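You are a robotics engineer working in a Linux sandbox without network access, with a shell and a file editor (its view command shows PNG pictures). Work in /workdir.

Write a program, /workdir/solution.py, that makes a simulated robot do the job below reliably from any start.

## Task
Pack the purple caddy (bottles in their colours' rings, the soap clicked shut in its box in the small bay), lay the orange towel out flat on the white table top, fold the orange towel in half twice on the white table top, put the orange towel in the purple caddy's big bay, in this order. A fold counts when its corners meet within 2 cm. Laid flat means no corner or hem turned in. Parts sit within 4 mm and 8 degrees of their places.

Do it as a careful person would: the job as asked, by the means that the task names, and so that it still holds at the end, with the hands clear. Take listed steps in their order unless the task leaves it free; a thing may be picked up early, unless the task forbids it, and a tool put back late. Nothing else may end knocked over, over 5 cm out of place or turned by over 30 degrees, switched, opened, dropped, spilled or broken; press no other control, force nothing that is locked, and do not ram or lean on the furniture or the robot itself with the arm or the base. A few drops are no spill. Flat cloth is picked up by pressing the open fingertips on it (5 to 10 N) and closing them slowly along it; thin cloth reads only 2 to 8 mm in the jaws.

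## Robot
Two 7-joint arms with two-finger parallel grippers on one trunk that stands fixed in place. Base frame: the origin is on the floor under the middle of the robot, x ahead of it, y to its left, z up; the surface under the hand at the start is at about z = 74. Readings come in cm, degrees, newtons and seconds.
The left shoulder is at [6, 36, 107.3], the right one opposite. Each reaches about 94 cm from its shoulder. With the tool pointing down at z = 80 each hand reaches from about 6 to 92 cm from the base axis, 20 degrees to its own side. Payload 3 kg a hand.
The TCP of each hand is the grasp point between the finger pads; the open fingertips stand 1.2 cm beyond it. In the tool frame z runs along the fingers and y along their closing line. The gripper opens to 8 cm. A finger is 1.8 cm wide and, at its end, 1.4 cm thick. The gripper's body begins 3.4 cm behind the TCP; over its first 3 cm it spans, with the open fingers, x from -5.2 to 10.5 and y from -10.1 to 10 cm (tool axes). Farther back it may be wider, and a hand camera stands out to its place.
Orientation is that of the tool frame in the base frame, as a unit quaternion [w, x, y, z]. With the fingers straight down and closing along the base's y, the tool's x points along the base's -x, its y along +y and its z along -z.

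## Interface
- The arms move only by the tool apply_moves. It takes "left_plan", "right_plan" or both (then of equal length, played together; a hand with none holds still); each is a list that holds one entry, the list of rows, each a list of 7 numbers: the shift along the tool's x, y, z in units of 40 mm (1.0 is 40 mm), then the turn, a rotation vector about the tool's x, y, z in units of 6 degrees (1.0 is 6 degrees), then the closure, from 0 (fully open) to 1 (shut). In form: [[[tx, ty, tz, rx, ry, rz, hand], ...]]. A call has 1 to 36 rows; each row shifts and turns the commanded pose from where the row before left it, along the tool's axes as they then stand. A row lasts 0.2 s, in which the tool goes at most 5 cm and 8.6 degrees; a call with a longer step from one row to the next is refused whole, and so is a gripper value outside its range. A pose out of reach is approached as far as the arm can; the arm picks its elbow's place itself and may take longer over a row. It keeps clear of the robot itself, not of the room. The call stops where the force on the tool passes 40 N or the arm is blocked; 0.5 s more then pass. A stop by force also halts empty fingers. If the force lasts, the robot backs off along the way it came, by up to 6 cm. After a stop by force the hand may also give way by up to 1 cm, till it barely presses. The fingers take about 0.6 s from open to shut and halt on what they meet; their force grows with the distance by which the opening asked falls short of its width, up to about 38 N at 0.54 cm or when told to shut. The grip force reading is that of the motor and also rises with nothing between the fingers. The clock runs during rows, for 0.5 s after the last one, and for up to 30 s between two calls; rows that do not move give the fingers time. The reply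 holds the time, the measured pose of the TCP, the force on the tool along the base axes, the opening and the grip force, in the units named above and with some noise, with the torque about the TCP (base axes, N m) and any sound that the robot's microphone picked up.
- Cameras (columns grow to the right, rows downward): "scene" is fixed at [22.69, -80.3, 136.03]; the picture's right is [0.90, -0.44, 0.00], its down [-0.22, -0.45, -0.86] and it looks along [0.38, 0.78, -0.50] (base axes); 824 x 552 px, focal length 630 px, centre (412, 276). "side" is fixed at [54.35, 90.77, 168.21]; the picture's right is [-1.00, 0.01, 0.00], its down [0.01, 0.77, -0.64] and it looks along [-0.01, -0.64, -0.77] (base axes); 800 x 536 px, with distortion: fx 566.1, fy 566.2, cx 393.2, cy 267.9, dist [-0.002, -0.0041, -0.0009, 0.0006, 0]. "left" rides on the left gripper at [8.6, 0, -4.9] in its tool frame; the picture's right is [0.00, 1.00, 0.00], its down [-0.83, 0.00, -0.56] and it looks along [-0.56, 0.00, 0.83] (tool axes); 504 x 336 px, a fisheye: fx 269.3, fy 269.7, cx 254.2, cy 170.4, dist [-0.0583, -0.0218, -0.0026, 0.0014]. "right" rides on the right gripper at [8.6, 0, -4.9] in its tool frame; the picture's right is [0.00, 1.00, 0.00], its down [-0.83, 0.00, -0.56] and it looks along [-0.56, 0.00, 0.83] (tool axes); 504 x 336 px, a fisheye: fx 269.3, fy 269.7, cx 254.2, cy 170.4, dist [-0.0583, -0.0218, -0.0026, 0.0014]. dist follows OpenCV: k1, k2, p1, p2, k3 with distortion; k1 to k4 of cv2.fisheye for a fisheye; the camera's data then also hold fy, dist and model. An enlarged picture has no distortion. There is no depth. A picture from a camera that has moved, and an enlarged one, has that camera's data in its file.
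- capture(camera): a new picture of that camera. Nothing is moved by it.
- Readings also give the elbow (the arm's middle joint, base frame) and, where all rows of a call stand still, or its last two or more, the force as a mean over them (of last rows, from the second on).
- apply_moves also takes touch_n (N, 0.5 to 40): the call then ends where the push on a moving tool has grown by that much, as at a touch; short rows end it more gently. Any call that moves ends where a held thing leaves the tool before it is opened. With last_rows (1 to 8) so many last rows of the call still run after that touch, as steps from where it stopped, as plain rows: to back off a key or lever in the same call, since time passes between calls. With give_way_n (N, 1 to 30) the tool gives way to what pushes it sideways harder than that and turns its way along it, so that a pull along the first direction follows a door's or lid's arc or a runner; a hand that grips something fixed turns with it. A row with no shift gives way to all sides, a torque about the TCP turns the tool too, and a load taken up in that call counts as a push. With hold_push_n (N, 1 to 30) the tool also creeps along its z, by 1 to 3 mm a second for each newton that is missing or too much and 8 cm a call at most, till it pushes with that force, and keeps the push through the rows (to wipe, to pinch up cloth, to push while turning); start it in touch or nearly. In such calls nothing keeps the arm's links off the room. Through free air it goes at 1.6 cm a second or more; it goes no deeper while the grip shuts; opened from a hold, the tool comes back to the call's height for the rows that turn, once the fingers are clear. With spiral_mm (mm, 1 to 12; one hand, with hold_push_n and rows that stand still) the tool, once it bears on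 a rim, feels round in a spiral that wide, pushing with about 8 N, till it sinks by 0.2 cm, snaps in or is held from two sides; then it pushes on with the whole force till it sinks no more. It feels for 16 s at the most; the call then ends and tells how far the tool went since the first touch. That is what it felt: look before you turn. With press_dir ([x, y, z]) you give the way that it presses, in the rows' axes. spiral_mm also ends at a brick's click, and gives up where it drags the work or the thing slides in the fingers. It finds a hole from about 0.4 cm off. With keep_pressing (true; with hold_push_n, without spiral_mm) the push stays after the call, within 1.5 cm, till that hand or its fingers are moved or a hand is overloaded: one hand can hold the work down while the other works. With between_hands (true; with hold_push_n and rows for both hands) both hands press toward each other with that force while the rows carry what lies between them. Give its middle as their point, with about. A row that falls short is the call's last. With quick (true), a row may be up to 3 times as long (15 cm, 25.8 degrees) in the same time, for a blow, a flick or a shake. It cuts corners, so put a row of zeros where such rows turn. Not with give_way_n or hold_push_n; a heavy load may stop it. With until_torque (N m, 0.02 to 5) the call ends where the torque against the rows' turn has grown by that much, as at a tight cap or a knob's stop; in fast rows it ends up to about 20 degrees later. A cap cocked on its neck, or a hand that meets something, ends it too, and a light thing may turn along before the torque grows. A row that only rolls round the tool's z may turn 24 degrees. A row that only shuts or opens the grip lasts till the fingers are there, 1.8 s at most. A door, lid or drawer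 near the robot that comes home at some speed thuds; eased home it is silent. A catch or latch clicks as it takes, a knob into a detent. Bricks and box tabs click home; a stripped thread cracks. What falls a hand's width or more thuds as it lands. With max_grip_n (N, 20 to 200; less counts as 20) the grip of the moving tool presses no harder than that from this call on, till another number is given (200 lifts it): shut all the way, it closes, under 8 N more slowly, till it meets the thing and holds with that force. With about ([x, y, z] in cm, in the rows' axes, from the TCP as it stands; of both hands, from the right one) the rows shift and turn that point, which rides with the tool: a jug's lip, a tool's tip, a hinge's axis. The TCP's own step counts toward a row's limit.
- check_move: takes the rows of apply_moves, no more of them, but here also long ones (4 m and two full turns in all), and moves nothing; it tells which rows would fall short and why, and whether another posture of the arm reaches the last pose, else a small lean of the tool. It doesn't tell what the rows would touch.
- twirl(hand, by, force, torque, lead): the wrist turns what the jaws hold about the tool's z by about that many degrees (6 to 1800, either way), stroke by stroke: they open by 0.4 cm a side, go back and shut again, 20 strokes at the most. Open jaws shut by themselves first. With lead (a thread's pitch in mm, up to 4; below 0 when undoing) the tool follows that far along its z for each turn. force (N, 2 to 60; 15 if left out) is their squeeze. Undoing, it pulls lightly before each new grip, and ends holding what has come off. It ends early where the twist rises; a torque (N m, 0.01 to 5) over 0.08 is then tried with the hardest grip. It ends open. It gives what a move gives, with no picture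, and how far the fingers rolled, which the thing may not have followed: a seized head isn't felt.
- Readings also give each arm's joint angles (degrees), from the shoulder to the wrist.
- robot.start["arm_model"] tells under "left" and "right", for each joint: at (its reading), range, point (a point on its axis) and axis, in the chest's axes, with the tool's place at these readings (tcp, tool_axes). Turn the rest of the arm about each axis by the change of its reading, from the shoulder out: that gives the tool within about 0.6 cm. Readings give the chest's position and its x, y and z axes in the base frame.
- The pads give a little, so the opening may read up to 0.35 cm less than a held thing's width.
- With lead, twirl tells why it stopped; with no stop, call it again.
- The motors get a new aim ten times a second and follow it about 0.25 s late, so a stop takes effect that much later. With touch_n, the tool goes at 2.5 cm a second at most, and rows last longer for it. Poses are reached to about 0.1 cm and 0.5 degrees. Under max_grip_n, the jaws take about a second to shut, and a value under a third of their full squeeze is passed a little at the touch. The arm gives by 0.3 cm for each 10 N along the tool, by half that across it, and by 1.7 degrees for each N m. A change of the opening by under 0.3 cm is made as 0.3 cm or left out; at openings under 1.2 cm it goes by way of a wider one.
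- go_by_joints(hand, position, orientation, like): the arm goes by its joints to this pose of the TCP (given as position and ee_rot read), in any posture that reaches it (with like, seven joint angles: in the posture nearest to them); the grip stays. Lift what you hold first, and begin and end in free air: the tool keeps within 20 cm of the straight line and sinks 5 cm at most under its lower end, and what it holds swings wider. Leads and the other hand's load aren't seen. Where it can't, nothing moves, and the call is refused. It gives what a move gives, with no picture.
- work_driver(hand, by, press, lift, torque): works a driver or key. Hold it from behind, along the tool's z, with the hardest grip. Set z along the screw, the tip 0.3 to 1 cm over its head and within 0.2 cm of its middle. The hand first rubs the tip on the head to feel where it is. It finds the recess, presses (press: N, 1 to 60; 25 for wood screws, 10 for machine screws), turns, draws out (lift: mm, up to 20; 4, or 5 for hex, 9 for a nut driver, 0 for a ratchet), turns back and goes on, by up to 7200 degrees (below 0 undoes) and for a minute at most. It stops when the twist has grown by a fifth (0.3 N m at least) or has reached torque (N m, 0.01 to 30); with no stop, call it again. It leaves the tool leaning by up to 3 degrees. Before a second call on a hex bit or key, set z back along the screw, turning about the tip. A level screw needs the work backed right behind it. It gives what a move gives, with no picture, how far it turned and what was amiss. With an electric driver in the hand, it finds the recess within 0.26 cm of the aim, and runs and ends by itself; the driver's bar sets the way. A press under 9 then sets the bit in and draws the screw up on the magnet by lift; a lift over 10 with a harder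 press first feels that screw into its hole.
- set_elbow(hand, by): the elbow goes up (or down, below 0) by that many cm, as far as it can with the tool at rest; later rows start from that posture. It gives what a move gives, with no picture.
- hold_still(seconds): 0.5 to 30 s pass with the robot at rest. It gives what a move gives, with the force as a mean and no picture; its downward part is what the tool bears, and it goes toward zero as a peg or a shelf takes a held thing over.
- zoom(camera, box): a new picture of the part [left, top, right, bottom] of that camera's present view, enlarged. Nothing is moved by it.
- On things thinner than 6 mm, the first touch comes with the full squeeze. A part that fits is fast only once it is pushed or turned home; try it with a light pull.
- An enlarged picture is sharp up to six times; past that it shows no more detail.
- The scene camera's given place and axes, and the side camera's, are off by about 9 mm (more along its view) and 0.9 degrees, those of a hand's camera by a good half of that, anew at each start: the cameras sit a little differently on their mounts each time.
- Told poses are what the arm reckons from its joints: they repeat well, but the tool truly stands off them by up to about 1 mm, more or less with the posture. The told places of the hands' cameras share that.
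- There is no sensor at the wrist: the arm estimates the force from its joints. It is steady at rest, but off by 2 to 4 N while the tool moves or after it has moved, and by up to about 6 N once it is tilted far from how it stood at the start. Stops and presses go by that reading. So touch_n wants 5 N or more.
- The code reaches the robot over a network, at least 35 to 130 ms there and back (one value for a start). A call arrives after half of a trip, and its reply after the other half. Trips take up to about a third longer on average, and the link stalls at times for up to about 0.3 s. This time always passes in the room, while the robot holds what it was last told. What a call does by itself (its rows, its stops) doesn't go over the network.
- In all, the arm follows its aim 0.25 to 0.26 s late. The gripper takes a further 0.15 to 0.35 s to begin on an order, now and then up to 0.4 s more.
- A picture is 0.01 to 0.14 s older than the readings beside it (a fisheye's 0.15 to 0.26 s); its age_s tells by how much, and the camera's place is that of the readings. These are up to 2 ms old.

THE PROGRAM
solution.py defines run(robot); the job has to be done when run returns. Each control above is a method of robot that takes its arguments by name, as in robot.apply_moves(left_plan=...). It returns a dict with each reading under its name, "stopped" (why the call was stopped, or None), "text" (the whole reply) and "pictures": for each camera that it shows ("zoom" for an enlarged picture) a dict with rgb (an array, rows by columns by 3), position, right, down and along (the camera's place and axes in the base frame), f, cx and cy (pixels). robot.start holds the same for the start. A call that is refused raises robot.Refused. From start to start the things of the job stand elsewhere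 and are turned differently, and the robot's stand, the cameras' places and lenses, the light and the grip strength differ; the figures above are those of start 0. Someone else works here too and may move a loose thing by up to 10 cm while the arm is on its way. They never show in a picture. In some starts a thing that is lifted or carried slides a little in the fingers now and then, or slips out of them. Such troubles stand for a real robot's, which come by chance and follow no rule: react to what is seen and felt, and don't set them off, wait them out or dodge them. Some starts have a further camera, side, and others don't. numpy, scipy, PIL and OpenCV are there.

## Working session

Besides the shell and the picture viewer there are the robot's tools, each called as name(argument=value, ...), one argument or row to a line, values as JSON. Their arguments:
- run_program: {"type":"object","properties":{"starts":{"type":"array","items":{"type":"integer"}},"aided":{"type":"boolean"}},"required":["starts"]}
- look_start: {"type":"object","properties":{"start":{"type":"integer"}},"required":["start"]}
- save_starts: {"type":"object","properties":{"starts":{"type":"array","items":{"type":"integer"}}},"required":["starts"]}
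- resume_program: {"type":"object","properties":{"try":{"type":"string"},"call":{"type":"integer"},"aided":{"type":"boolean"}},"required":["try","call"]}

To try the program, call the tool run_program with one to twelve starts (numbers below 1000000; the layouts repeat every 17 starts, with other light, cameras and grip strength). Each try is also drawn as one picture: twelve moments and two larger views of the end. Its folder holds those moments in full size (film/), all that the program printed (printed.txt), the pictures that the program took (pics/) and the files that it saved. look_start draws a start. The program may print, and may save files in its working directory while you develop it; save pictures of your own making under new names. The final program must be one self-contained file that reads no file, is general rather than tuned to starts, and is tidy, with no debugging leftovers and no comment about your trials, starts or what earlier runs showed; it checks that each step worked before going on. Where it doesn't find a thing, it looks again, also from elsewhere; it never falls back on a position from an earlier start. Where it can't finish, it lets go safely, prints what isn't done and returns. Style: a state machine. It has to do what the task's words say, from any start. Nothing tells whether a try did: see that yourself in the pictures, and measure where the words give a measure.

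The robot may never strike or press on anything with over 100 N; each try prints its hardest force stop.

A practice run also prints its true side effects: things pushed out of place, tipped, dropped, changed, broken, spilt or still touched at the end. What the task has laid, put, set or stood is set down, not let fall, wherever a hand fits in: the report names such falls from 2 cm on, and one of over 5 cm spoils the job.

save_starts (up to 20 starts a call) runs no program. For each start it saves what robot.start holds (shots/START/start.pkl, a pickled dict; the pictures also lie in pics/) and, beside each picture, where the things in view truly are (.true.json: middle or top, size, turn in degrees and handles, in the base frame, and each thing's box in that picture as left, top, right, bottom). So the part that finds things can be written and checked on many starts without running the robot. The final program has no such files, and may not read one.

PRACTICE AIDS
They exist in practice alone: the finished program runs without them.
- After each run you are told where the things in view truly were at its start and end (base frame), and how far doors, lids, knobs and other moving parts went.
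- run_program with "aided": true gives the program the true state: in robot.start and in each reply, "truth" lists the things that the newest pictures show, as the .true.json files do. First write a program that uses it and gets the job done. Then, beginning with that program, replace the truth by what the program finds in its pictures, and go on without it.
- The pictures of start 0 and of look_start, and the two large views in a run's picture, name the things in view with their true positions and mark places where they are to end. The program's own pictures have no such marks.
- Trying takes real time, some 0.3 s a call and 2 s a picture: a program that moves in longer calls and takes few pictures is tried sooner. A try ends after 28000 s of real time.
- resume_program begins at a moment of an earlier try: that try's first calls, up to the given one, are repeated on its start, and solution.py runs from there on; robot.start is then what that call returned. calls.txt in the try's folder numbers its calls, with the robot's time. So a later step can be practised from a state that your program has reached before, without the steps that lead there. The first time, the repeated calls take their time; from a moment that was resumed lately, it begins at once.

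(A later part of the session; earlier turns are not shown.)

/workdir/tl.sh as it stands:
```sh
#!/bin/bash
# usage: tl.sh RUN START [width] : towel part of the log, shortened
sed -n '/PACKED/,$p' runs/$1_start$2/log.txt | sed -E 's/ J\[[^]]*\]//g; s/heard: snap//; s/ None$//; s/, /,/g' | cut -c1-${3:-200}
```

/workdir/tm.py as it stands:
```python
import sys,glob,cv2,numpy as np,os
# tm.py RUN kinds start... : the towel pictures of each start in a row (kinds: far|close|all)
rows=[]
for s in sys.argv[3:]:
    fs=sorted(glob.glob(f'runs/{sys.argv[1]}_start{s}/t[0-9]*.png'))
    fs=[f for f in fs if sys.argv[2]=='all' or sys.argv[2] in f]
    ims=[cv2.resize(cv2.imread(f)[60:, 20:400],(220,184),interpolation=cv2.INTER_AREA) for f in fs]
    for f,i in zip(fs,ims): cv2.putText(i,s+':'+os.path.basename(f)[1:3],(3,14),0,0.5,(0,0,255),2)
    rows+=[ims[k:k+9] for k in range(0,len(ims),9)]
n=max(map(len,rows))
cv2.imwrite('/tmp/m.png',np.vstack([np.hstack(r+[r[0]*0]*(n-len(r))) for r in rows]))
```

```bash
cd /workdir; for s in 6 10 15; do echo "=== $s"; ./tl.sh 041 $s 330 | grep -E "SETBACK|stretched|trailing|pinched|cloth|tips|laid" | head -50; done
```

```text
=== 6
[ 291]   cloth 1 share 0.25 whole True sides [11.64,23.46,13.95,24.05] gaps [1.36,0.76,1.18,2.15] corners [[60.29,-13.29],[71.86,-12.04],[68.09,11.12],[54.18,9.97]] TRUE [0.24,81.6,[[56.3,12.2,75.8],[63.2,1.4,74.3],[71.8,-10.8,74.4],[57.4,8.7,78.6]]]
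[ 293]   cloth 2 share 0.24 whole True sides [11.37,22.81,12.89,23.83] gaps [1.48,0.21,1.81,1.0] corners [[59.75,-11.21],[71.09,-10.34],[68.39,12.31],[55.5,12.24]] TRUE [0.24,81.6,[[56.3,12.2,75.8],[63.2,1.4,74.3],[71.8,-10.8,74.4],[57.4,8.7,78.6]]]
[ 293]    tips [[[71.68,-10.54],0.25],[[56.48,12.06],0.27],[[69.28,10.06],0.29],[[52.28,3.86],0.29],[[61.28,-10.74],0.35]] hem
[ 312] pinched 353.1 r [68.3,-8.48,75.58] F[-0.8,0.1,1.3] w0.53 
[ 354]    trailing 44.0 [[[49.28,15.46],0.28],[[55.48,16.86],0.39],[[58.88,-6.94],0.29]] [40.5,38.0,16.72]
[ 387] pinched 398.5 l [52.66,13.5,75.78] F[-1.1,2.7,0.3] w0.53 
[ 402] stretched 47.0 405.7 l [45.09,40.02,109.87] F[0.2,-0.3,0.0] w0.49 r [44.92,-7.09,110.01] F[0.5,2.5,-0.6] w0.45 
[ 415] laid 411.6 l [71.42,38.32,76.87] F[-1.4,0.5,0.8] w0.49 r [71.29,-5.62,77.07] F[0.4,-0.9,-1.8] w0.45 
[ 451]   cloth 6 share 0.45 whole True sides [3.69,45.03,20.92,43.92] gaps [1.08,0.13,0.35,1.94] corners [[67.95,-8.3],[71.16,-6.48],[73.23,38.51],[53.04,33.01]] TRUE [0.45,77.8,[[72.5,42.1,77.4],[51.9,29.8,74.3],[71.1,-10.2,75.2],[67.2,10.1,74.2]]]
[ 451]    trailing []
[ 503]    trailing 44.0 [[[54.28,-0.94],0.34],[[49.08,9.46],0.4],[[49.28,27.86],0.32]] [40.94,35.55,20.52]
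[ 536] pinched 474.4 r [57.21,3.03,75.76] F[-0.2,0.0,1.1] w0.53 
[ 556] stretched 47.0 483.0 l [44.84,40.16,109.58] F[-0.7,-0.4,-0.3] w0.49 r [44.96,-7.16,109.99] F[0.5,2.0,-1.7] w0.53 
[ 572] laid 488.8 l [71.41,38.3,76.8] F[-1.9,0.0,0.4] w0.49 r [71.35,-5.72,77.07] F[-1.2,-0.3,-0.1] w0.53 
[ 604]   cloth 9 share 0.57 whole True sides [19.64,43.74,18.61,33.9] gaps [1.35,0.68,0.42,2.48] corners [[53.58,-1.33],[72.82,-5.33],[71.35,38.39],[53.67,32.56]] TRUE [0.56,78.1,[[69.7,42.3,77.2],[55.6,28.5,74.3],[71.8,-10.0,78.1],[54.8,3.5,74.3]]]
[ 604]    trailing [[[54.88,-0.74],0.35,17.27],[[53.88,29.46],0.37,39.26]]
[ 655]    trailing 44.0 [[[49.88,19.46],0.29],[[54.88,19.06],0.39],[[78.08,-6.54],0.4]] [43.39,40.13,5.8]
[ 685] pinched 545.1 l [52.53,16.33,75.74] F[-0.5,1.2,0.9] w0.56 
[ 703] stretched 47.0 552.5 l [44.96,39.82,110.08] F[-0.6,-0.1,-1.2] w0.53 r [44.95,-7.13,110.07] F[0.1,1.4,-0.5] w0.53 
[ 718] laid 558.3 l [71.43,38.34,77.14] F[-1.6,0.8,0.6] w0.53 r [71.37,-5.66,77.09] F[-1.1,-1.7,0.5] w0.53 
[ 747]   cloth 12 share 0.55 whole True sides [19.73,44.81,19.76,33.11] gaps [3.14,0.49,0.39,2.21] corners [[53.25,-0.15],[71.79,-6.92],[72.5,37.89],[53.36,32.96]] TRUE [0.54,78.1,[[71.4,42.5,78.1],[52.5,29.6,74.3],[72.2,-10.0,74.9],[54.0,3.3,74.3]]]
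[ 748]    trailing [[[53.28,3.46],0.35,39.32]]
[ 784] pinched 588.9 r [56.8,5.66,75.83] F[1.3,1.5,-0.4] w0.49 
[ 802] stretched 35.9 597.1 l [76.9,34.23,109.99] F[-0.2,-1.2,-1.0] w0.53 r [76.87,-1.62,110.04] F[0.4,2.6,-2.5] w0.49  stopped in row 8 (right hand): the force on the tool changed by as much as was asked; the 
[ 814] laid 602.9 l [50.45,33.91,77.13] F[0.8,-0.1,0.0] w0.53 r [50.32,-1.49,77.2] F[2.0,0.8,-0.5] w0.49 
[ 835]   cloth 14 share 0.94 whole True sides [26.07,45.49,24.72,43.45] gaps [0.22,0.14,0.94,0.66] corners [[45.28,-6.42],[71.22,-8.96],[71.82,36.52],[47.11,37.0]] TRUE [0.9,76.9,[[48.8,38.1,74.4],[70.8,37.0,74.5],[71.2,-8.0,74.6],[45.9,-6.5,74.3]]]
[ 837]   cloth 15 share 0.93 whole True sides [26.03,44.79,24.8,43.22] gaps [0.25,0.57,0.86,0.42] corners [[45.84,-5.9],[71.8,-7.77],[71.93,37.01],[47.14,37.3]] TRUE [0.9,76.9,[[48.8,38.1,74.4],[70.8,37.0,74.5],[71.2,-8.0,74.6],[45.9,-6.5,74.3]]]
[ 888]   cloth 20 share 1.04 whole True sides [27.58,46.79,27.81,46.39] gaps [0.16,0.41,0.3,0.29] corners [[47.35,-7.2],[74.92,-7.87],[75.42,38.92],[47.62,39.18]] TRUE [1.0,74.5,[[47.7,39.1,74.4],[75.4,38.8,74.5],[74.9,-6.8,74.3],[47.2,-6.6,74.3]]]
[ 890]   cloth 21 share 1.04 whole True sides [27.8,46.0,27.8,45.8] gaps [0.14,0.51,0.14,0.14] corners [[47.58,-6.44],[75.38,-6.64],[75.58,39.36],[47.78,39.36]] TRUE [1.0,74.5,[[47.7,39.1,74.4],[75.4,38.8,74.5],[74.9,-6.8,74.3],[47.2,-6.6,74.3]]]
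[ 918] pinched 693.1 l [73.15,35.97,75.65] F[-1.7,0.3,3.1] w1.4 r [72.7,-3.7,75.74] F[0.7,0.1,1.5] w1.33 
[ 966]   cloth 26 share 0.51 whole True sides [13.24,46.59,13.61,45.2] gaps [0.14,0.32,0.11,0.43] corners [[49.96,-7.02],[63.15,-8.05],[63.61,38.53],[50.0,38.18]] TRUE [0.52,75.9,[[50.4,39.3,74.4],[49.8,37.7,75.1],[50.0,-6.5,75.6],[49.8,-6.5,74.3]]]
[ 968]   cloth 27 share 0.51 whole True sides [13.2,45.8,13.61,45.4] gaps [0.51,0.32,0.14,0.32] corners [[50.18,-6.84],[63.38,-6.64],[63.78,39.16],[50.18,38.56]] TRUE [0.52,75.9,[[50.4,39.3,74.4],[49.8,37.7,75.1],[50.0,-6.5,75.6],[49.8,-6.5,74.3]]]
[ 998] pinched 747.0 l [57.08,35.46,75.92] F[-1.5,1.0,2.2] w0.98 
[1040]   cloth 30 share 0.26 whole True sides [13.62,23.19,13.81,23.55] gaps [0.46,0.39,0.83,0.4] corners [[49.67,-5.35],[63.29,-5.54],[63.27,17.64],[49.47,18.2]] TRUE [0.28,77.4,[[50.0,-4.6,76.0],[49.9,-5.6,75.4],[49.8,-4.3,74.8],[49.7,-4.2,74.3]]]
[1042]   cloth 31 share 0.24 whole True sides [13.73,20.64,13.81,20.31] gaps [0.02,0.4,0.53,0.33] corners [[50.09,-2.56],[63.82,-2.65],[63.16,17.97],[49.36,17.74]] TRUE [0.28,77.4,[[50.0,-4.6,76.0],[49.9,-5.6,75.4],[49.8,-4.3,74.8],[49.7,-4.2,74.3]]]
[1077] pinched 795.2 r [56.59,7.71,77.19] F[-0.1,-0.2,1.6] w1.82 
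[1160]   cloth 33 share 0.19 whole True sides [20.24,11.69,19.48,12.88] gaps [0.11,3.3,0.27,0.33] corners [[63.0,-34.88],[82.95,-31.49],[81.67,-19.87],[62.31,-22.01]] TRUE [0.22,79.8,[[60.4,-22.3,76.6],[59.0,-23.1,75.8],[60.8,-22.5,75.5],[62.2,-23.8,74.7]]]
=== 10
[ 286]   cloth 1 share 0.22 whole True sides [10.61,22.06,14.31,22.54] gaps [1.43,0.11,0.4,2.72] corners [[49.72,-33.82],[60.19,-32.08],[55.18,-10.6],[41.07,-13.0]] TRUE [0.22,81.1,[[43.9,-11.3,74.8],[51.8,-19.5,74.3],[60.9,-31.7,74.3],[45.8,-13.0,78.8]]]
[ 288]   cloth 2 share 0.22 whole True sides [10.72,21.21,15.78,21.34] gaps [0.96,0.61,0.87,3.91] corners [[49.02,-32.35],[59.49,-30.03],[54.88,-9.32],[39.58,-13.21]] TRUE [0.22,81.1,[[43.9,-11.3,74.8],[51.8,-19.5,74.3],[60.9,-31.7,74.3],[45.8,-13.0,78.8]]]
[ 288]    tips [[[60.72,-31.19],0.2],[[55.12,-10.19],0.3],[[40.32,-17.79],0.31],[[44.32,-11.39],0.31],[[49.12,-31.39],0.32],[[58.52,-23.59],0.4]] hem
[ 313] pinched 353.3 r [57.24,-29.36,75.76] F[-0.4,0.9,1.2] w0.35 
[ 360]    trailing 44.0 [[[47.12,-8.59],0.27],[[59.32,-10.79],0.38],[[46.92,-21.79],0.4],[[69.72,-27.39],0.38]] [34.81,25.88,24.23,6.34]
[ 390] pinched 393.3 l [49.62,-11.88,75.75] F[-0.2,-0.2,1.0] w0.47 
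[ 407] stretched 47.0 401.6 l [38.7,19.8,109.92] F[-0.1,-1.6,-0.6] w0.47 r [38.63,-27.15,110.18] F[1.2,2.4,-2.9] w0.31 
[ 423] laid 407.4 l [65.12,18.27,77.03] F[-0.6,-0.2,0.0] w0.47 r [65.05,-25.6,77.22] F[-1.2,0.5,-0.7] w0.31 
[ 449]   cloth 6 share 0.64 whole True sides [7.71,47.74,20.44,45.1] gaps [0.43,1.61,0.71,1.09] corners [[63.3,-29.64],[70.89,-28.3],[65.2,19.09],[46.03,12.02]] TRUE [0.61,78.1,[[65.4,21.9,78.1],[49.6,8.7,74.3],[63.8,-30.2,74.4],[60.5,-9.5,74.3]]]
[ 449]    trailing [[[46.92,11.41],0.33,19.5]]
[ 496]    trailing 44.0 [[[43.92,-20.79],0.29],[[40.32,-10.99],0.38]] [43.19,37.36]
[ 525] pinched 458.6 r [45.55,-17.09,75.59] F[1.4,0.2,3.8] w0.47 
[ 540] stretched 47.0 465.7 l [38.65,19.63,109.97] F[-0.1,-0.4,0.0] w0.47 r [38.63,-27.2,109.98] F[0.7,1.8,0.2] w0.47 
[ 553] laid 471.5 l [65.1,18.25,77.01] F[-0.6,-0.8,-0.4] w0.47 r [65.09,-25.71,77.03] F[0.1,0.2,0.2] w0.47 
[ 581]   cloth 9 share 0.57 whole True sides [19.79,43.91,21.92,32.23] gaps [2.15,0.44,0.17,2.82] corners [[46.48,-19.97],[65.69,-24.73],[65.75,19.18],[44.97,12.22]] TRUE [0.58,77.7,[[65.5,22.5,74.5],[44.0,8.1,74.3],[66.4,-29.4,77.5],[45.7,-16.9,75.3]]]
[ 581]    trailing [[[44.32,8.21],0.3,39.78],[[45.92,-16.99],0.31,21.1]]
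[ 618] pinched 500.6 l [48.16,6.82,75.83] F[1.4,-1.1,0.6] w0.35 
[ 631] stretched 36.0 506.1 l [70.52,14.24,109.95] F[-1.0,-3.8,0.0] w0.31 r [70.67,-21.73,109.88] F[1.1,4.8,-1.4] w0.47  stopped in row 6 (left hand): the force on the tool changed by as much as was asked; the c
[ 644] laid 511.9 l [44.25,14.03,77.12] F[-0.4,-1.3,0.4] w0.31 r [44.25,-21.28,77.1] F[0.8,2.6,-0.2] w0.47 
[ 664]   cloth 11 share 0.91 whole True sides [25.39,44.34,25.7,42.38] gaps [1.84,1.74,0.54,0.19] corners [[40.82,-24.09],[66.17,-25.56],[69.25,18.68],[43.56,18.2]] TRUE [0.9,76.6,[[68.5,19.0,74.3],[43.1,18.0,74.3],[43.7,-25.9,74.3],[63.7,-23.7,74.3]]]
[ 666]   cloth 12 share 0.92 whole True sides [25.63,44.01,25.69,43.11] gaps [1.88,1.7,0.54,0.19] corners [[40.43,-24.42],[66.05,-25.14],[68.86,18.78],[43.16,18.6]] TRUE [0.9,76.6,[[68.5,19.0,74.3],[43.1,18.0,74.3],[43.7,-25.9,74.3],[63.7,-23.7,74.3]]]
[ 698] SETBACK the towel is not where it was 558.0 l [47.52,15.68,89.05] F[0.0,0.1,-0.8] w7.96 r [44.75,-21.53,88.86] F[1.0,1.0,-0.5] w7.96 
[ 707]   cloth 17 share 1.02 whole True sides [27.38,45.95,27.61,45.01] gaps [0.67,0.44,0.38,0.22] corners [[45.55,-27.15],[72.93,-26.98],[71.89,18.95],[44.3,17.84]] TRUE [1.0,75.0,[[71.8,18.8,74.3],[44.1,17.8,74.3],[46.0,-27.5,74.4],[73.0,-26.8,74.3]]]
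[ 708]   cloth 18 share 1.04 whole True sides [27.6,46.22,27.65,45.49] gaps [0.59,0.43,0.29,0.12] corners [[45.35,-27.35],[72.95,-26.96],[71.5,19.24],[43.87,18.12]] TRUE [1.0,75.0,[[71.8,18.8,74.3],[44.1,17.8,74.3],[46.0,-27.5,74.4],[73.0,-26.8,74.3]]]
[ 739] pinched 591.2 l [69.5,15.7,75.68] F[-1.0,0.3,3.4] w0.51 r [70.42,-23.84,75.62] F[1.0,1.1,1.1] w1.13 
[ 798]   cloth 23 share 0.5 whole True sides [13.38,45.96,13.8,45.43] gaps [0.43,0.41,0.39,0.59] corners [[48.1,-28.19],[61.48,-27.99],[60.48,17.96],[46.69,17.21]] TRUE [0.52,76.2,[[46.4,16.6,75.3],[47.3,18.0,74.3],[48.3,-27.6,74.4],[48.4,-28.0,76.1]]]
[ 800]   cloth 24 share 0.51 whole True sides [13.46,46.29,13.87,45.66] gaps [0.57,0.41,0.17,0.26] corners [[47.9,-28.17],[61.34,-27.54],[60.07,18.73],[46.25,17.46]] TRUE [0.52,76.2,[[46.4,16.6,75.3],[47.3,18.0,74.3],[48.3,-27.6,74.4],[48.4,-28.0,76.1]]]
[ 825] pinched 639.6 l [53.43,14.73,76.01] F[0.4,-0.3,2.4] w0.86 
[ 867]   cloth 27 share 0.26 whole True sides [13.79,22.44,14.07,23.09] gaps [0.43,0.22,0.71,0.22] corners [[47.93,-26.58],[61.71,-26.06],[60.77,-3.64],[46.71,-3.52]] TRUE [0.26,78.1,[[48.1,-26.6,75.2],[48.6,-25.8,75.9],[48.0,-24.8,74.3],[47.7,-25.2,74.9]]]
[ 868]   cloth 28 share 0.26 whole True sides [13.82,22.07,14.2,22.94] gaps [0.04,0.05,0.76,0.34] corners [[47.69,-26.02],[61.5,-25.24],[60.59,-3.19],[46.39,-3.12]] TRUE [0.26,78.1,[[48.1,-26.6,75.2],[48.6,-25.8,75.9],[48.0,-24.8,74.3],[47.7,-25.2,74.9]]]
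[ 899] pinched 686.3 r [54.08,-14.36,76.89] F[-0.4,-0.3,2.3] w1.68 
[ 949]   cloth 30 share 0.22 whole True sides [21.15,13.5,21.3,13.38] gaps [0.3,1.32,0.24,1.0] corners [[41.02,-55.21],[62.16,-54.64],[61.95,-41.14],[40.67,-41.83]] TRUE [0.23,78.6,[[40.1,-43.2,75.5],[41.2,-42.4,76.4],[41.8,-41.6,74.8],[41.5,-42.7,75.4]]]
=== 15
[ 309]   cloth 1 share 0.25 whole True sides [12.94,23.13,13.59,23.37] gaps [1.54,0.12,1.98,1.79] corners [[37.47,-17.15],[49.18,-22.65],[56.88,-0.84],[44.65,5.09]] TRUE [0.25,80.7,[[46.5,5.0,75.7],[47.6,-6.4,74.3],[49.7,-22.5,75.0],[46.2,2.1,77.8]]]
[ 310]   cloth 2 share 0.25 whole True sides [13.04,23.19,13.97,24.19] gaps [1.93,0.11,1.66,1.89] corners [[37.57,-16.95],[49.6,-22.0],[56.78,0.05],[44.28,6.29]] TRUE [0.25,80.7,[[46.5,5.0,75.7],[47.6,-6.4,74.3],[49.7,-22.5,75.0],[46.2,2.1,77.8]]]
[ 310]    tips [[[49.7,-22.16],0.27],[[56.3,-1.76],0.29],[[38.3,-0.96],0.31],[[46.3,5.44],0.33],[[38.5,-15.16],0.37]] hem
[ 327] pinched 364.8 r [47.93,-18.51,75.72] F[0.6,-0.8,2.3] w0.49 
[ 371]    trailing 44.0 [[[50.1,2.44],0.27],[[45.1,-11.16],0.41],[[61.7,-5.96],0.35],[[66.5,-19.36],0.35]] [33.97,25.87,20.37,6.7]
[ 400] pinched 403.6 l [51.12,-1.52,75.71] F[-0.5,0.3,3.4] w0.45 
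[ 421] stretched 47.0 413.2 l [38.65,29.65,110.02] F[-0.2,-0.6,0.4] w0.45 r [38.69,-17.15,110.07] F[-0.1,0.0,-2.6] w0.49 
[ 435] laid 419.0 l [65.04,28.21,77.04] F[-0.4,0.6,-0.2] w0.45 r [65.06,-15.68,77.09] F[0.1,-1.3,-1.2] w0.49 
[ 462]   cloth 6 share 0.6 whole True sides [18.78,45.28,21.51,34.72] gaps [2.63,0.99,0.14,1.39] corners [[49.81,-11.86],[67.89,-16.95],[66.23,28.3],[45.49,22.59]] TRUE [0.59,77.9,[[66.1,31.8,77.9],[47.0,18.9,74.3],[64.3,-20.8,75.1],[48.8,-8.2,74.3]]]
[ 462]    trailing [[[49.1,-8.36],0.3,39.96],[[46.1,21.24],0.35,20.29]]
[ 516] pinched 459.7 r [52.89,-6.8,75.64] F[0.2,-0.6,4.8] w0.17 
[ 523] SETBACK the right hand has no hold of the towel 463.3 l [70.62,22.03,109.9] F[-0.1,-0.2,0.2] w0.45 r [70.57,-9.89,109.96] F[-0.1,-1.1,-0.7] w0.0 
[ 570]    trailing 44.0 [[[51.9,-8.56],0.26],[[46.9,6.24],0.19],[[50.5,15.24],0.41]] [36.64,27.57,18.17]
[ 605] pinched 503.8 r [52.97,-5.28,75.62] F[0.2,-1.1,0.2] w0.73 
[ 627] stretched 47.0 511.3 l [38.65,29.67,110.06] F[0.0,-1.2,1.0] w0.45 r [38.65,-17.29,109.99] F[0.7,-0.1,-2.4] w0.73 
[ 645] laid 517.2 l [65.04,28.27,77.04] F[-1.4,0.0,0.7] w0.45 r [65.09,-15.81,77.05] F[0.8,-2.7,-0.7] w0.73 
[ 683]   cloth 10 share 0.56 whole True sides [19.13,45.23,20.5,32.98] gaps [1.8,0.5,0.54,2.77] corners [[49.33,-10.59],[67.8,-15.54],[65.32,29.62],[46.19,22.24]] TRUE [0.55,78.3,[[65.5,32.6,74.9],[48.1,18.3,74.3],[65.3,-20.3,77.5],[48.2,-8.4,74.3]]]
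[ 683]    trailing [[[48.5,-8.16],0.28,18.3],[[46.5,18.64],0.38,39.13]]
[ 745]    trailing 44.0 [[[42.9,9.64],0.17],[[48.3,-22.16],0.3]] [44.02,15.08]
[ 792] pinched 575.2 l [44.18,6.02,75.47] F[-0.2,-0.4,1.6] w0.7 
[ 813] stretched 47.0 582.6 l [38.66,29.65,110.07] F[-1.2,-0.4,0.3] w0.66 r [38.59,-17.29,110.07] F[1.5,0.3,-1.3] w0.7 
[ 828] laid 588.4 l [65.09,28.26,77.12] F[-0.5,1.1,1.4] w0.66 r [64.98,-15.84,77.08] F[-0.5,-1.4,-0.3] w0.7 
[ 855]   cloth 13 share 0.55 whole True sides [19.48,43.11,19.94,32.63] gaps [2.19,0.09,0.33,2.08] corners [[48.78,-9.63],[67.19,-15.98],[66.82,27.12],[47.32,22.97]] TRUE [0.53,78.7,[[64.7,32.0,77.0],[46.6,19.8,74.3],[65.6,-20.4,76.0],[47.8,-6.9,74.3]]]
[ 855]    trailing [[[48.1,-6.76],0.28,38.93],[[46.5,19.84],0.29,20.45]]
[ 886] pinched 617.2 r [51.79,-5.48,75.67] F[0.5,-0.5,0.8] w0.42 
[ 902] stretched 37.0 624.1 l [70.61,24.72,109.96] F[-0.3,-1.0,1.1] w0.66 r [70.61,-12.29,110.02] F[-0.4,1.4,-1.5] w0.38  stopped in row 8 (right hand): the force on the tool changed by as much as was asked; the 
[ 917] laid 629.9 l [44.24,24.24,77.14] F[-0.3,-0.3,1.1] w0.66 r [44.23,-11.81,77.05] F[0.7,-0.5,-1.6] w0.38 
[ 944]   cloth 15 share 0.45 whole True sides [22.92,49.25,0.63,42.54] gaps [0.27,0.79,0.0,0.0] corners [[41.32,-14.43],[64.04,-17.37],[44.5,27.84],[43.9,28.04]] TRUE [0.46,78.0,[[44.2,27.9,75.6],[57.5,7.2,75.0],[65.3,-18.8,74.3],[41.1,-14.6,74.3]]]
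[ 946]   cloth 16 share 0.46 whole True sides [23.19,50.0,0.63,43.16] gaps [0.1,1.02,0.0,0.0] corners [[41.25,-14.25],[64.26,-17.2],[44.3,28.64],[43.7,28.84]] TRUE [0.46,78.0,[[44.2,27.9,75.6],[57.5,7.2,75.0],[65.3,-18.8,74.3],[41.1,-14.6,74.3]]]
[ 946]    tips [[[43.7,28.84],0.15],[[65.1,-18.56],0.24],[[41.3,-14.36],0.26],[[57.3,7.84],0.37],[[42.5,23.84],0.38]] hem
[ 964] pinched 671.0 l [44.05,23.46,75.55] F[1.2,-0.3,1.9] w0.73 
[1024]    trailing 44.0 [[[47.3,-10.76],0.18]] [41.12]
[1081] pinched 718.3 r [49.0,-7.46,75.46] F[0.2,-0.4,-0.8] w0.7 
[1109] stretched 47.0 726.8 l [38.62,29.8,109.93] F[-0.1,-1.1,-0.4] w0.7 r [38.65,-17.27,109.95] F[1.0,0.3,-2.1] w0.66 
[1125] laid 732.5 l [65.15,28.24,77.06] F[0.1,0.6,0.7] w0.7 r [65.03,-15.81,77.08] F[-1.1,-2.3,0.1] w0.66 
[1165]   cloth 20 share 0.57 whole True sides [18.48,47.27,19.14,33.16] gaps [2.04,0.54,0.12,1.91] corners [[50.23,-11.09],[68.03,-16.03],[64.98,31.14],[48.17,22.0]] TRUE [0.54,78.9,[[66.5,32.6,75.4],[48.8,17.7,74.3],[65.7,-19.8,78.2],[51.4,-6.6,74.3]]]
[1165]    trailing [[[50.1,-7.96],0.38,16.95],[[47.7,17.24],0.4,37.33]]
[1232]    trailing 44.0 [[[46.9,9.64],0.28],[[46.7,-20.36],0.31],[[59.7,-28.16],0.41]] [41.68,17.48,3.54]
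[1265] pinched 786.3 l [48.41,5.89,75.74] F[-0.3,-0.4,2.2] w0.49 
[1285] stretched 47.0 793.5 l [38.74,29.98,109.8] F[0.0,-0.5,1.5] w0.45 r [38.44,-17.24,109.84] F[0.2,0.0,-1.3] w0.66 
[1302] laid 799.2 l [65.16,28.29,76.84] F[-1.4,-0.5,1.7] w0.45 r [65.01,-15.77,77.02] F[-0.3,1.0,-0.4] w0.66 
[1339]   cloth 23 share 0.6 whole True sides [21.9,44.93,21.22,32.23] gaps [2.27,0.1,0.19,1.8] corners [[46.7,-10.09],[67.71,-16.26],[66.3,28.65],[46.1,22.13]] TRUE [0.58,78.0,[[65.9,31.9,78.0],[47.3,17.0,74.3],[67.3,-20.2,75.5],[45.6,-7.2,74.3]]]
[1339]    trailing [[[45.9,-7.16],0.28,40.29],[[46.9,20.44],0.38,19.84]]
[1377] pinched 827.9 r [49.72,-5.4,75.78] F[0.3,1.8,-1.5] w0.32 
[1396] stretched 37.0 834.8 l [70.6,24.65,109.95] F[-0.3,-4.6,1.4] w0.45 r [70.72,-12.3,109.83] F[0.3,2.9,-2.5] w0.32  stopped in row 8 (left hand): the force on the tool changed by as much as was asked; the c
[1417] laid 840.6 l [44.23,24.47,77.12] F[0.4,-3.2,2.2] w0.45 r [44.31,-11.96,77.04] F[-0.4,1.0,-1.1] w0.32 
[1453]   cloth 25 share 0.5 whole True sides [22.5,43.91,5.17,44.66] gaps [3.47,0.5,0.76,0.74] corners [[46.72,-18.43],[69.01,-15.35],[46.6,22.41],[42.96,26.08]] TRUE [0.51,77.6,[[46.0,28.5,75.1],[53.1,5.2,74.3],[68.5,-18.0,74.3],[43.1,-15.0,74.3]]]
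[1456]   cloth 26 share 0.51 whole True sides [22.77,45.26,5.07,45.43] gaps [3.49,0.6,0.49,0.95] corners [[46.77,-18.65],[69.3,-15.35],[46.62,23.82],[42.36,26.57]] TRUE [0.51,77.6,[[46.0,28.5,75.1],[53.1,5.2,74.3],[68.5,-18.0,74.3],[43.1,-15.0,74.3]]]
[1456]    tips [[[45.7,29.04],0.18],[[43.3,-14.76],0.26],[[68.5,-17.36],0.28]] hem
[1494] pinched 883.2 l [44.17,23.83,75.52] F[0.5,-0.3,2.9] w0.49 
```

```bash
cd /workdir; python3 tm.py 041 all 6 10 15
```

```text
(no output)
```

View /tmp/m.png

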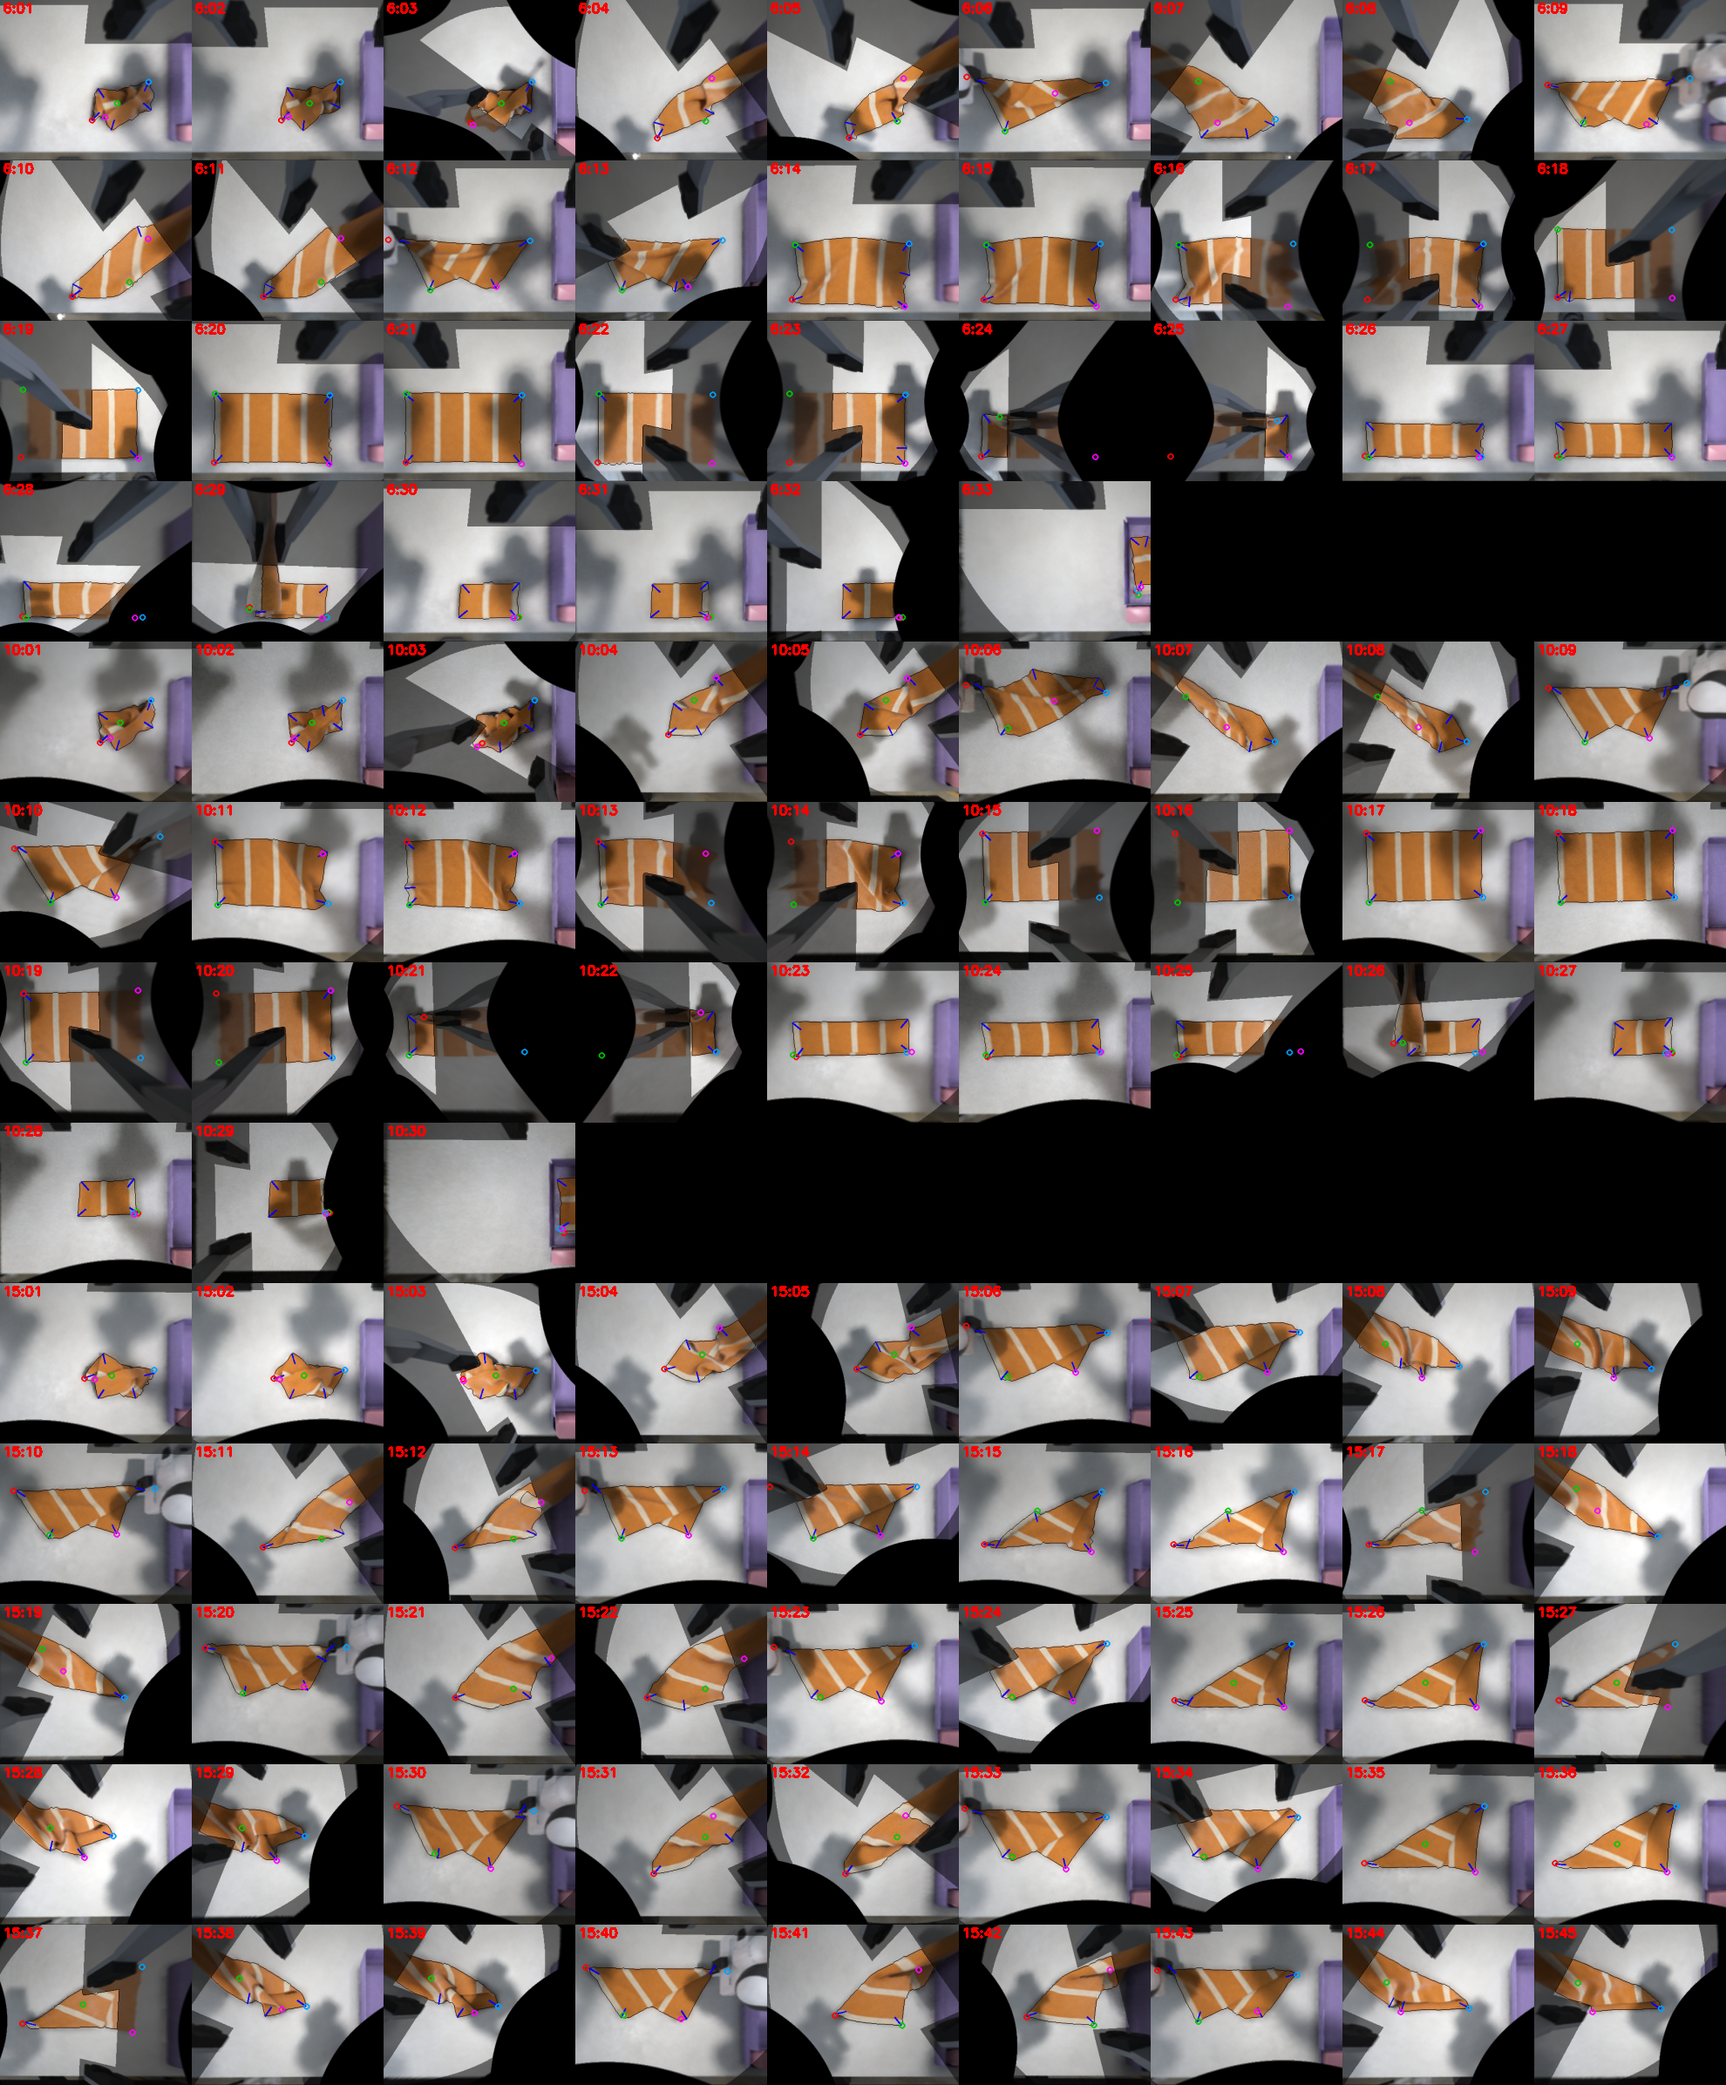

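```bash
cd /workdir; python3 tm.py 041 all 1 3 8; cat lib.py; cat dev/view.py
```

```text
import json, glob, pickle, numpy as np
from PIL import Image
def load(*parts):
    g = {'__name__': 'lib'}
    exec(compile(''.join(open(f'/workdir/dev/{p}.py').read() for p in parts), 'all', 'exec'), g)
    return g
def pic(path):
    p = json.load(open(path[:-4] + '.json')); p['rgb'] = np.array(Image.open(path).convert('RGB')); return p
def things(i):
    T = {}
    for f in glob.glob(f'/workdir/shots/{i}/pics/*.true.json'):
        for t in json.load(open(f))['things']: T[t['name']] = t
    return T


# ---------------------------------------------------------------- pictures

# colour: middle hue, spread of hue, least saturation
COLOURS = {"orange": (27, 11, 0.36), "pink": (333, 23, 0.17), "yellow": (52, 13, 0.22),
           "purple": (257, 25, 0.17), "green": (170, 22, 0.25), "red": (3, 12, 0.38)}


class View:
    """One picture with its camera. `mount` corrects the camera's told place and axes;
    `opening` is that of the fingers which stand in a hand's picture."""

    def __init__(self, picture, mount=np.zeros(6), opening=None):
        self.opening = opening
        self.focal = np.array([picture["f"], picture.get("fy", picture["f"])], float)
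        self.centre = np.array([picture["cx"], picture["cy"]], float)
        self.fisheye = np.array(picture["dist"][:4]) if picture.get("model") == "fisheye" else None
        axes = np.array([picture["right"], picture["down"], picture["along"]], float).T
        self.told = np.array(picture["position"], float), Rotation.from_matrix(axes).as_matrix()
        self.remount(mount)
        smooth = cv2.GaussianBlur(picture["rgb"].astype(np.float32), (0, 0), 0.7)
        self.rgb = smooth / self.tint(picture["rgb"]).astype(np.float32)

    def remount(self, mount):
        self.p = self.told[0] + self.told[1] @ mount[:3]
        self.R = self.told[1] @ turn(mount[3:])

    @staticmethod
    def tint(rgb):
        """The colour cast of the picture's bright greys, which are mostly the table."""
        pixels = cv2.blur(rgb, (5, 5))[::3, ::3].reshape(-1, 3).astype(float)
        top = pixels.max(axis=1)
        grey = pixels[(np.ptp(pixels, axis=1) < 0.22 * top) & (top < 250) & (top > 40)]
        if len(grey) < 50:
            return np.ones(3)
        grey = grey[grey.sum(axis=1) >= np.median(grey.sum(axis=1))]
        return np.median(grey / grey.mean(axis=1, keepdims=True), axis=0)

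    def local(self, points):
        return (np.asarray(points, float) - self.p) @ self.R

    def project(self, points):
        """The pixels of these points of the room, and which of them are in sight."""
        local = self.local(points)
        slopes = local[..., :2] / np.maximum(local[..., 2:], 1e-3)
        seen = local[..., 2] > 1.0
        if self.opening is not None:
            between_fingers = (abs(slopes[..., 0]) < (self.opening - 1.2) / 19.0) & (slopes[..., 1] < 0.5)
            seen &= between_fingers | (slopes[..., 1] < 0.28)
        if self.fisheye is not None:
            radius = np.maximum(np.linalg.norm(slopes, axis=-1, keepdims=True), 1e-9)
            angle = np.arctan(radius)
            slopes = slopes / radius * angle * np.polyval(np.r_[self.fisheye[::-1], 1.0], angle ** 2)
            seen &= angle[..., 0] < 1.0
        pixels = slopes * self.focal + self.centre
        return pixels, seen & ((pixels > 1.0) & (pixels < np.array(self.rgb.shape[1::-1]) - 2.0)).all(axis=-1)


class Chart:
    """What one view shows of a plane, laid out as a grid of cells between two corners."""

    def __init__(self, view, low, high, cell=0.2, origin=UP * TABLE_Z, axes=np.eye(3)):
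        self.view, self.low, self.cell, self.origin, self.axes = view, np.array(low, float), cell, origin, axes
        x, y = np.meshgrid(np.arange(low[0], high[0], cell), np.arange(low[1], high[1], cell), indexing="ij")
        self.xy = np.stack([x, y], axis=-1)
        pixels, self.seen = view.project(self.points(self.xy))
        self.seen[[0, -1]] = self.seen[:, [0, -1]] = False
        self.rgb = cv2.remap(view.rgb, pixels.clip(-9.0, 9999.0).astype(np.float32), None, cv2.INTER_LINEAR)
        self.hue, self.saturation, self.brightness = cv2.split(cv2.cvtColor(self.rgb, cv2.COLOR_RGB2HSV))

    @staticmethod
    def facing(view, centre, radius):
        """The chart round a point, square to the line of sight."""
        back = unit(view.p - centre)
        across = unit(np.cross(view.R[:, 1], back))
        cell = max(norm(view.p - centre) / view.focal[0] / 1.3, radius / 250.0)
        return Chart(view, [-radius] * 2, [radius] * 2, cell, centre, np.array([across, np.cross(back, across), back]))

    def points(self, xy):
        return self.origin + xy @ self.axes[:2]

    def cast(self, points):
        """Where these points of the room show on the chart."""
        eye, rays = self.axes @ (self.view.p - self.origin), (points - self.view.p) @ self.axes.T
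        return eye[:2] - rays[..., :2] * eye[2] / np.minimum(rays[..., 2:], -0.1)

    def disc(self, radius):
        size = 2 * max(1, int(round(radius / self.cell))) + 1
        return cv2.getStructuringElement(cv2.MORPH_ELLIPSE, (size, size))

    def grown(self, mask, radius):
        """The mask with its border moved out by that radius, and by one cell at least."""
        distance = cv2.distanceTransform((~mask).astype(np.uint8), cv2.DIST_L2, cv2.DIST_MASK_PRECISE)
        return distance <= max(1.2, radius / self.cell)

    def mask(self, colour, speck=0.2):
        middle, spread, least = COLOURS[colour]
        mask = (abs(wrap(self.hue - middle)) < spread) & (self.saturation > least) & (self.brightness > 15)
        return self.grown(~self.grown(~(mask & self.seen), speck), speck)

    def parts(self, mask, gap, least):
        """The mask's parts of at least that area, largest first; gaps up to that width are bridged."""
        labels, count = ndimage.label(self.grown(mask, gap / 2))
        areas = np.bincount(labels[mask], minlength=count + 1) * self.cell ** 2
        return [mask & (labels == k) for k in np.argsort(-areas) if k and areas[k] >= least]

    def cells(self, xy):
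        index = np.round((np.asarray(xy) - self.low) / self.cell).astype(int)
        return tuple(np.moveaxis(index.clip(0, np.array(self.seen.shape) - 1), -1, 0))

    def border(self, mask):
        contours, _ = cv2.findContours(mask.astype(np.uint8), cv2.RETR_EXTERNAL, cv2.CHAIN_APPROX_NONE)
        return np.concatenate(contours)[:, 0, ::-1] * self.cell + self.low

    def inside(self, xy):
        """The cells within the convex hull of these points of the chart."""
        corners = np.round((xy - self.low) / self.cell).clip(-3e4, 3e4).astype(np.int32)[:, ::-1]
        mask = np.zeros(self.seen.shape, np.uint8)
        return cv2.fillConvexPoly(mask, cv2.convexHull(np.ascontiguousarray(corners)), 1) > 0


BEARINGS = direction(np.arange(0.0, 360.0, 7.5))


class Outline:
    """A patch of a chart as the planes through the camera that touch it, one for each bearing.
    Bearings where the patch is cut off, or where the body `cover` may hide it, are left out."""

    def __init__(self, chart, mask, cover=None):
        self.view = chart.view
        border = chart.border(mask)
        reach = border @ BEARINGS
        cut = chart.grown(~chart.seen, 0.25 + chart.cell)[chart.cells(border)]
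        extent = reach.max(axis=0)
        whole = reach[cut].max(axis=0, initial=-np.inf) < extent - 0.3
        self.whole = whole.mean()
        if cover is not None:
            whole &= (chart.cast(cover) @ BEARINGS).max(axis=0) < extent - 0.3
        bearings = BEARINGS.T[whole]
        tips = border[reach.argmax(axis=0)[whole]] + 0.4 * chart.cell * bearings
        normals = np.cross(chart.points(tips) - self.view.p, bearings @ [[0, 1], [-1, 0]] @ chart.axes[:2])
        self.normals = normals / np.linalg.norm(normals, axis=1, keepdims=True) @ self.view.R
        self.weight = 20.0 / max(20.0, norm(chart.origin - self.view.p))

    def misfit(self, points):
        """By how much the body with these points passes the outline, weighted for distance."""
        return self.weight * (self.view.local(points) @ self.normals.T).max(axis=0)
```

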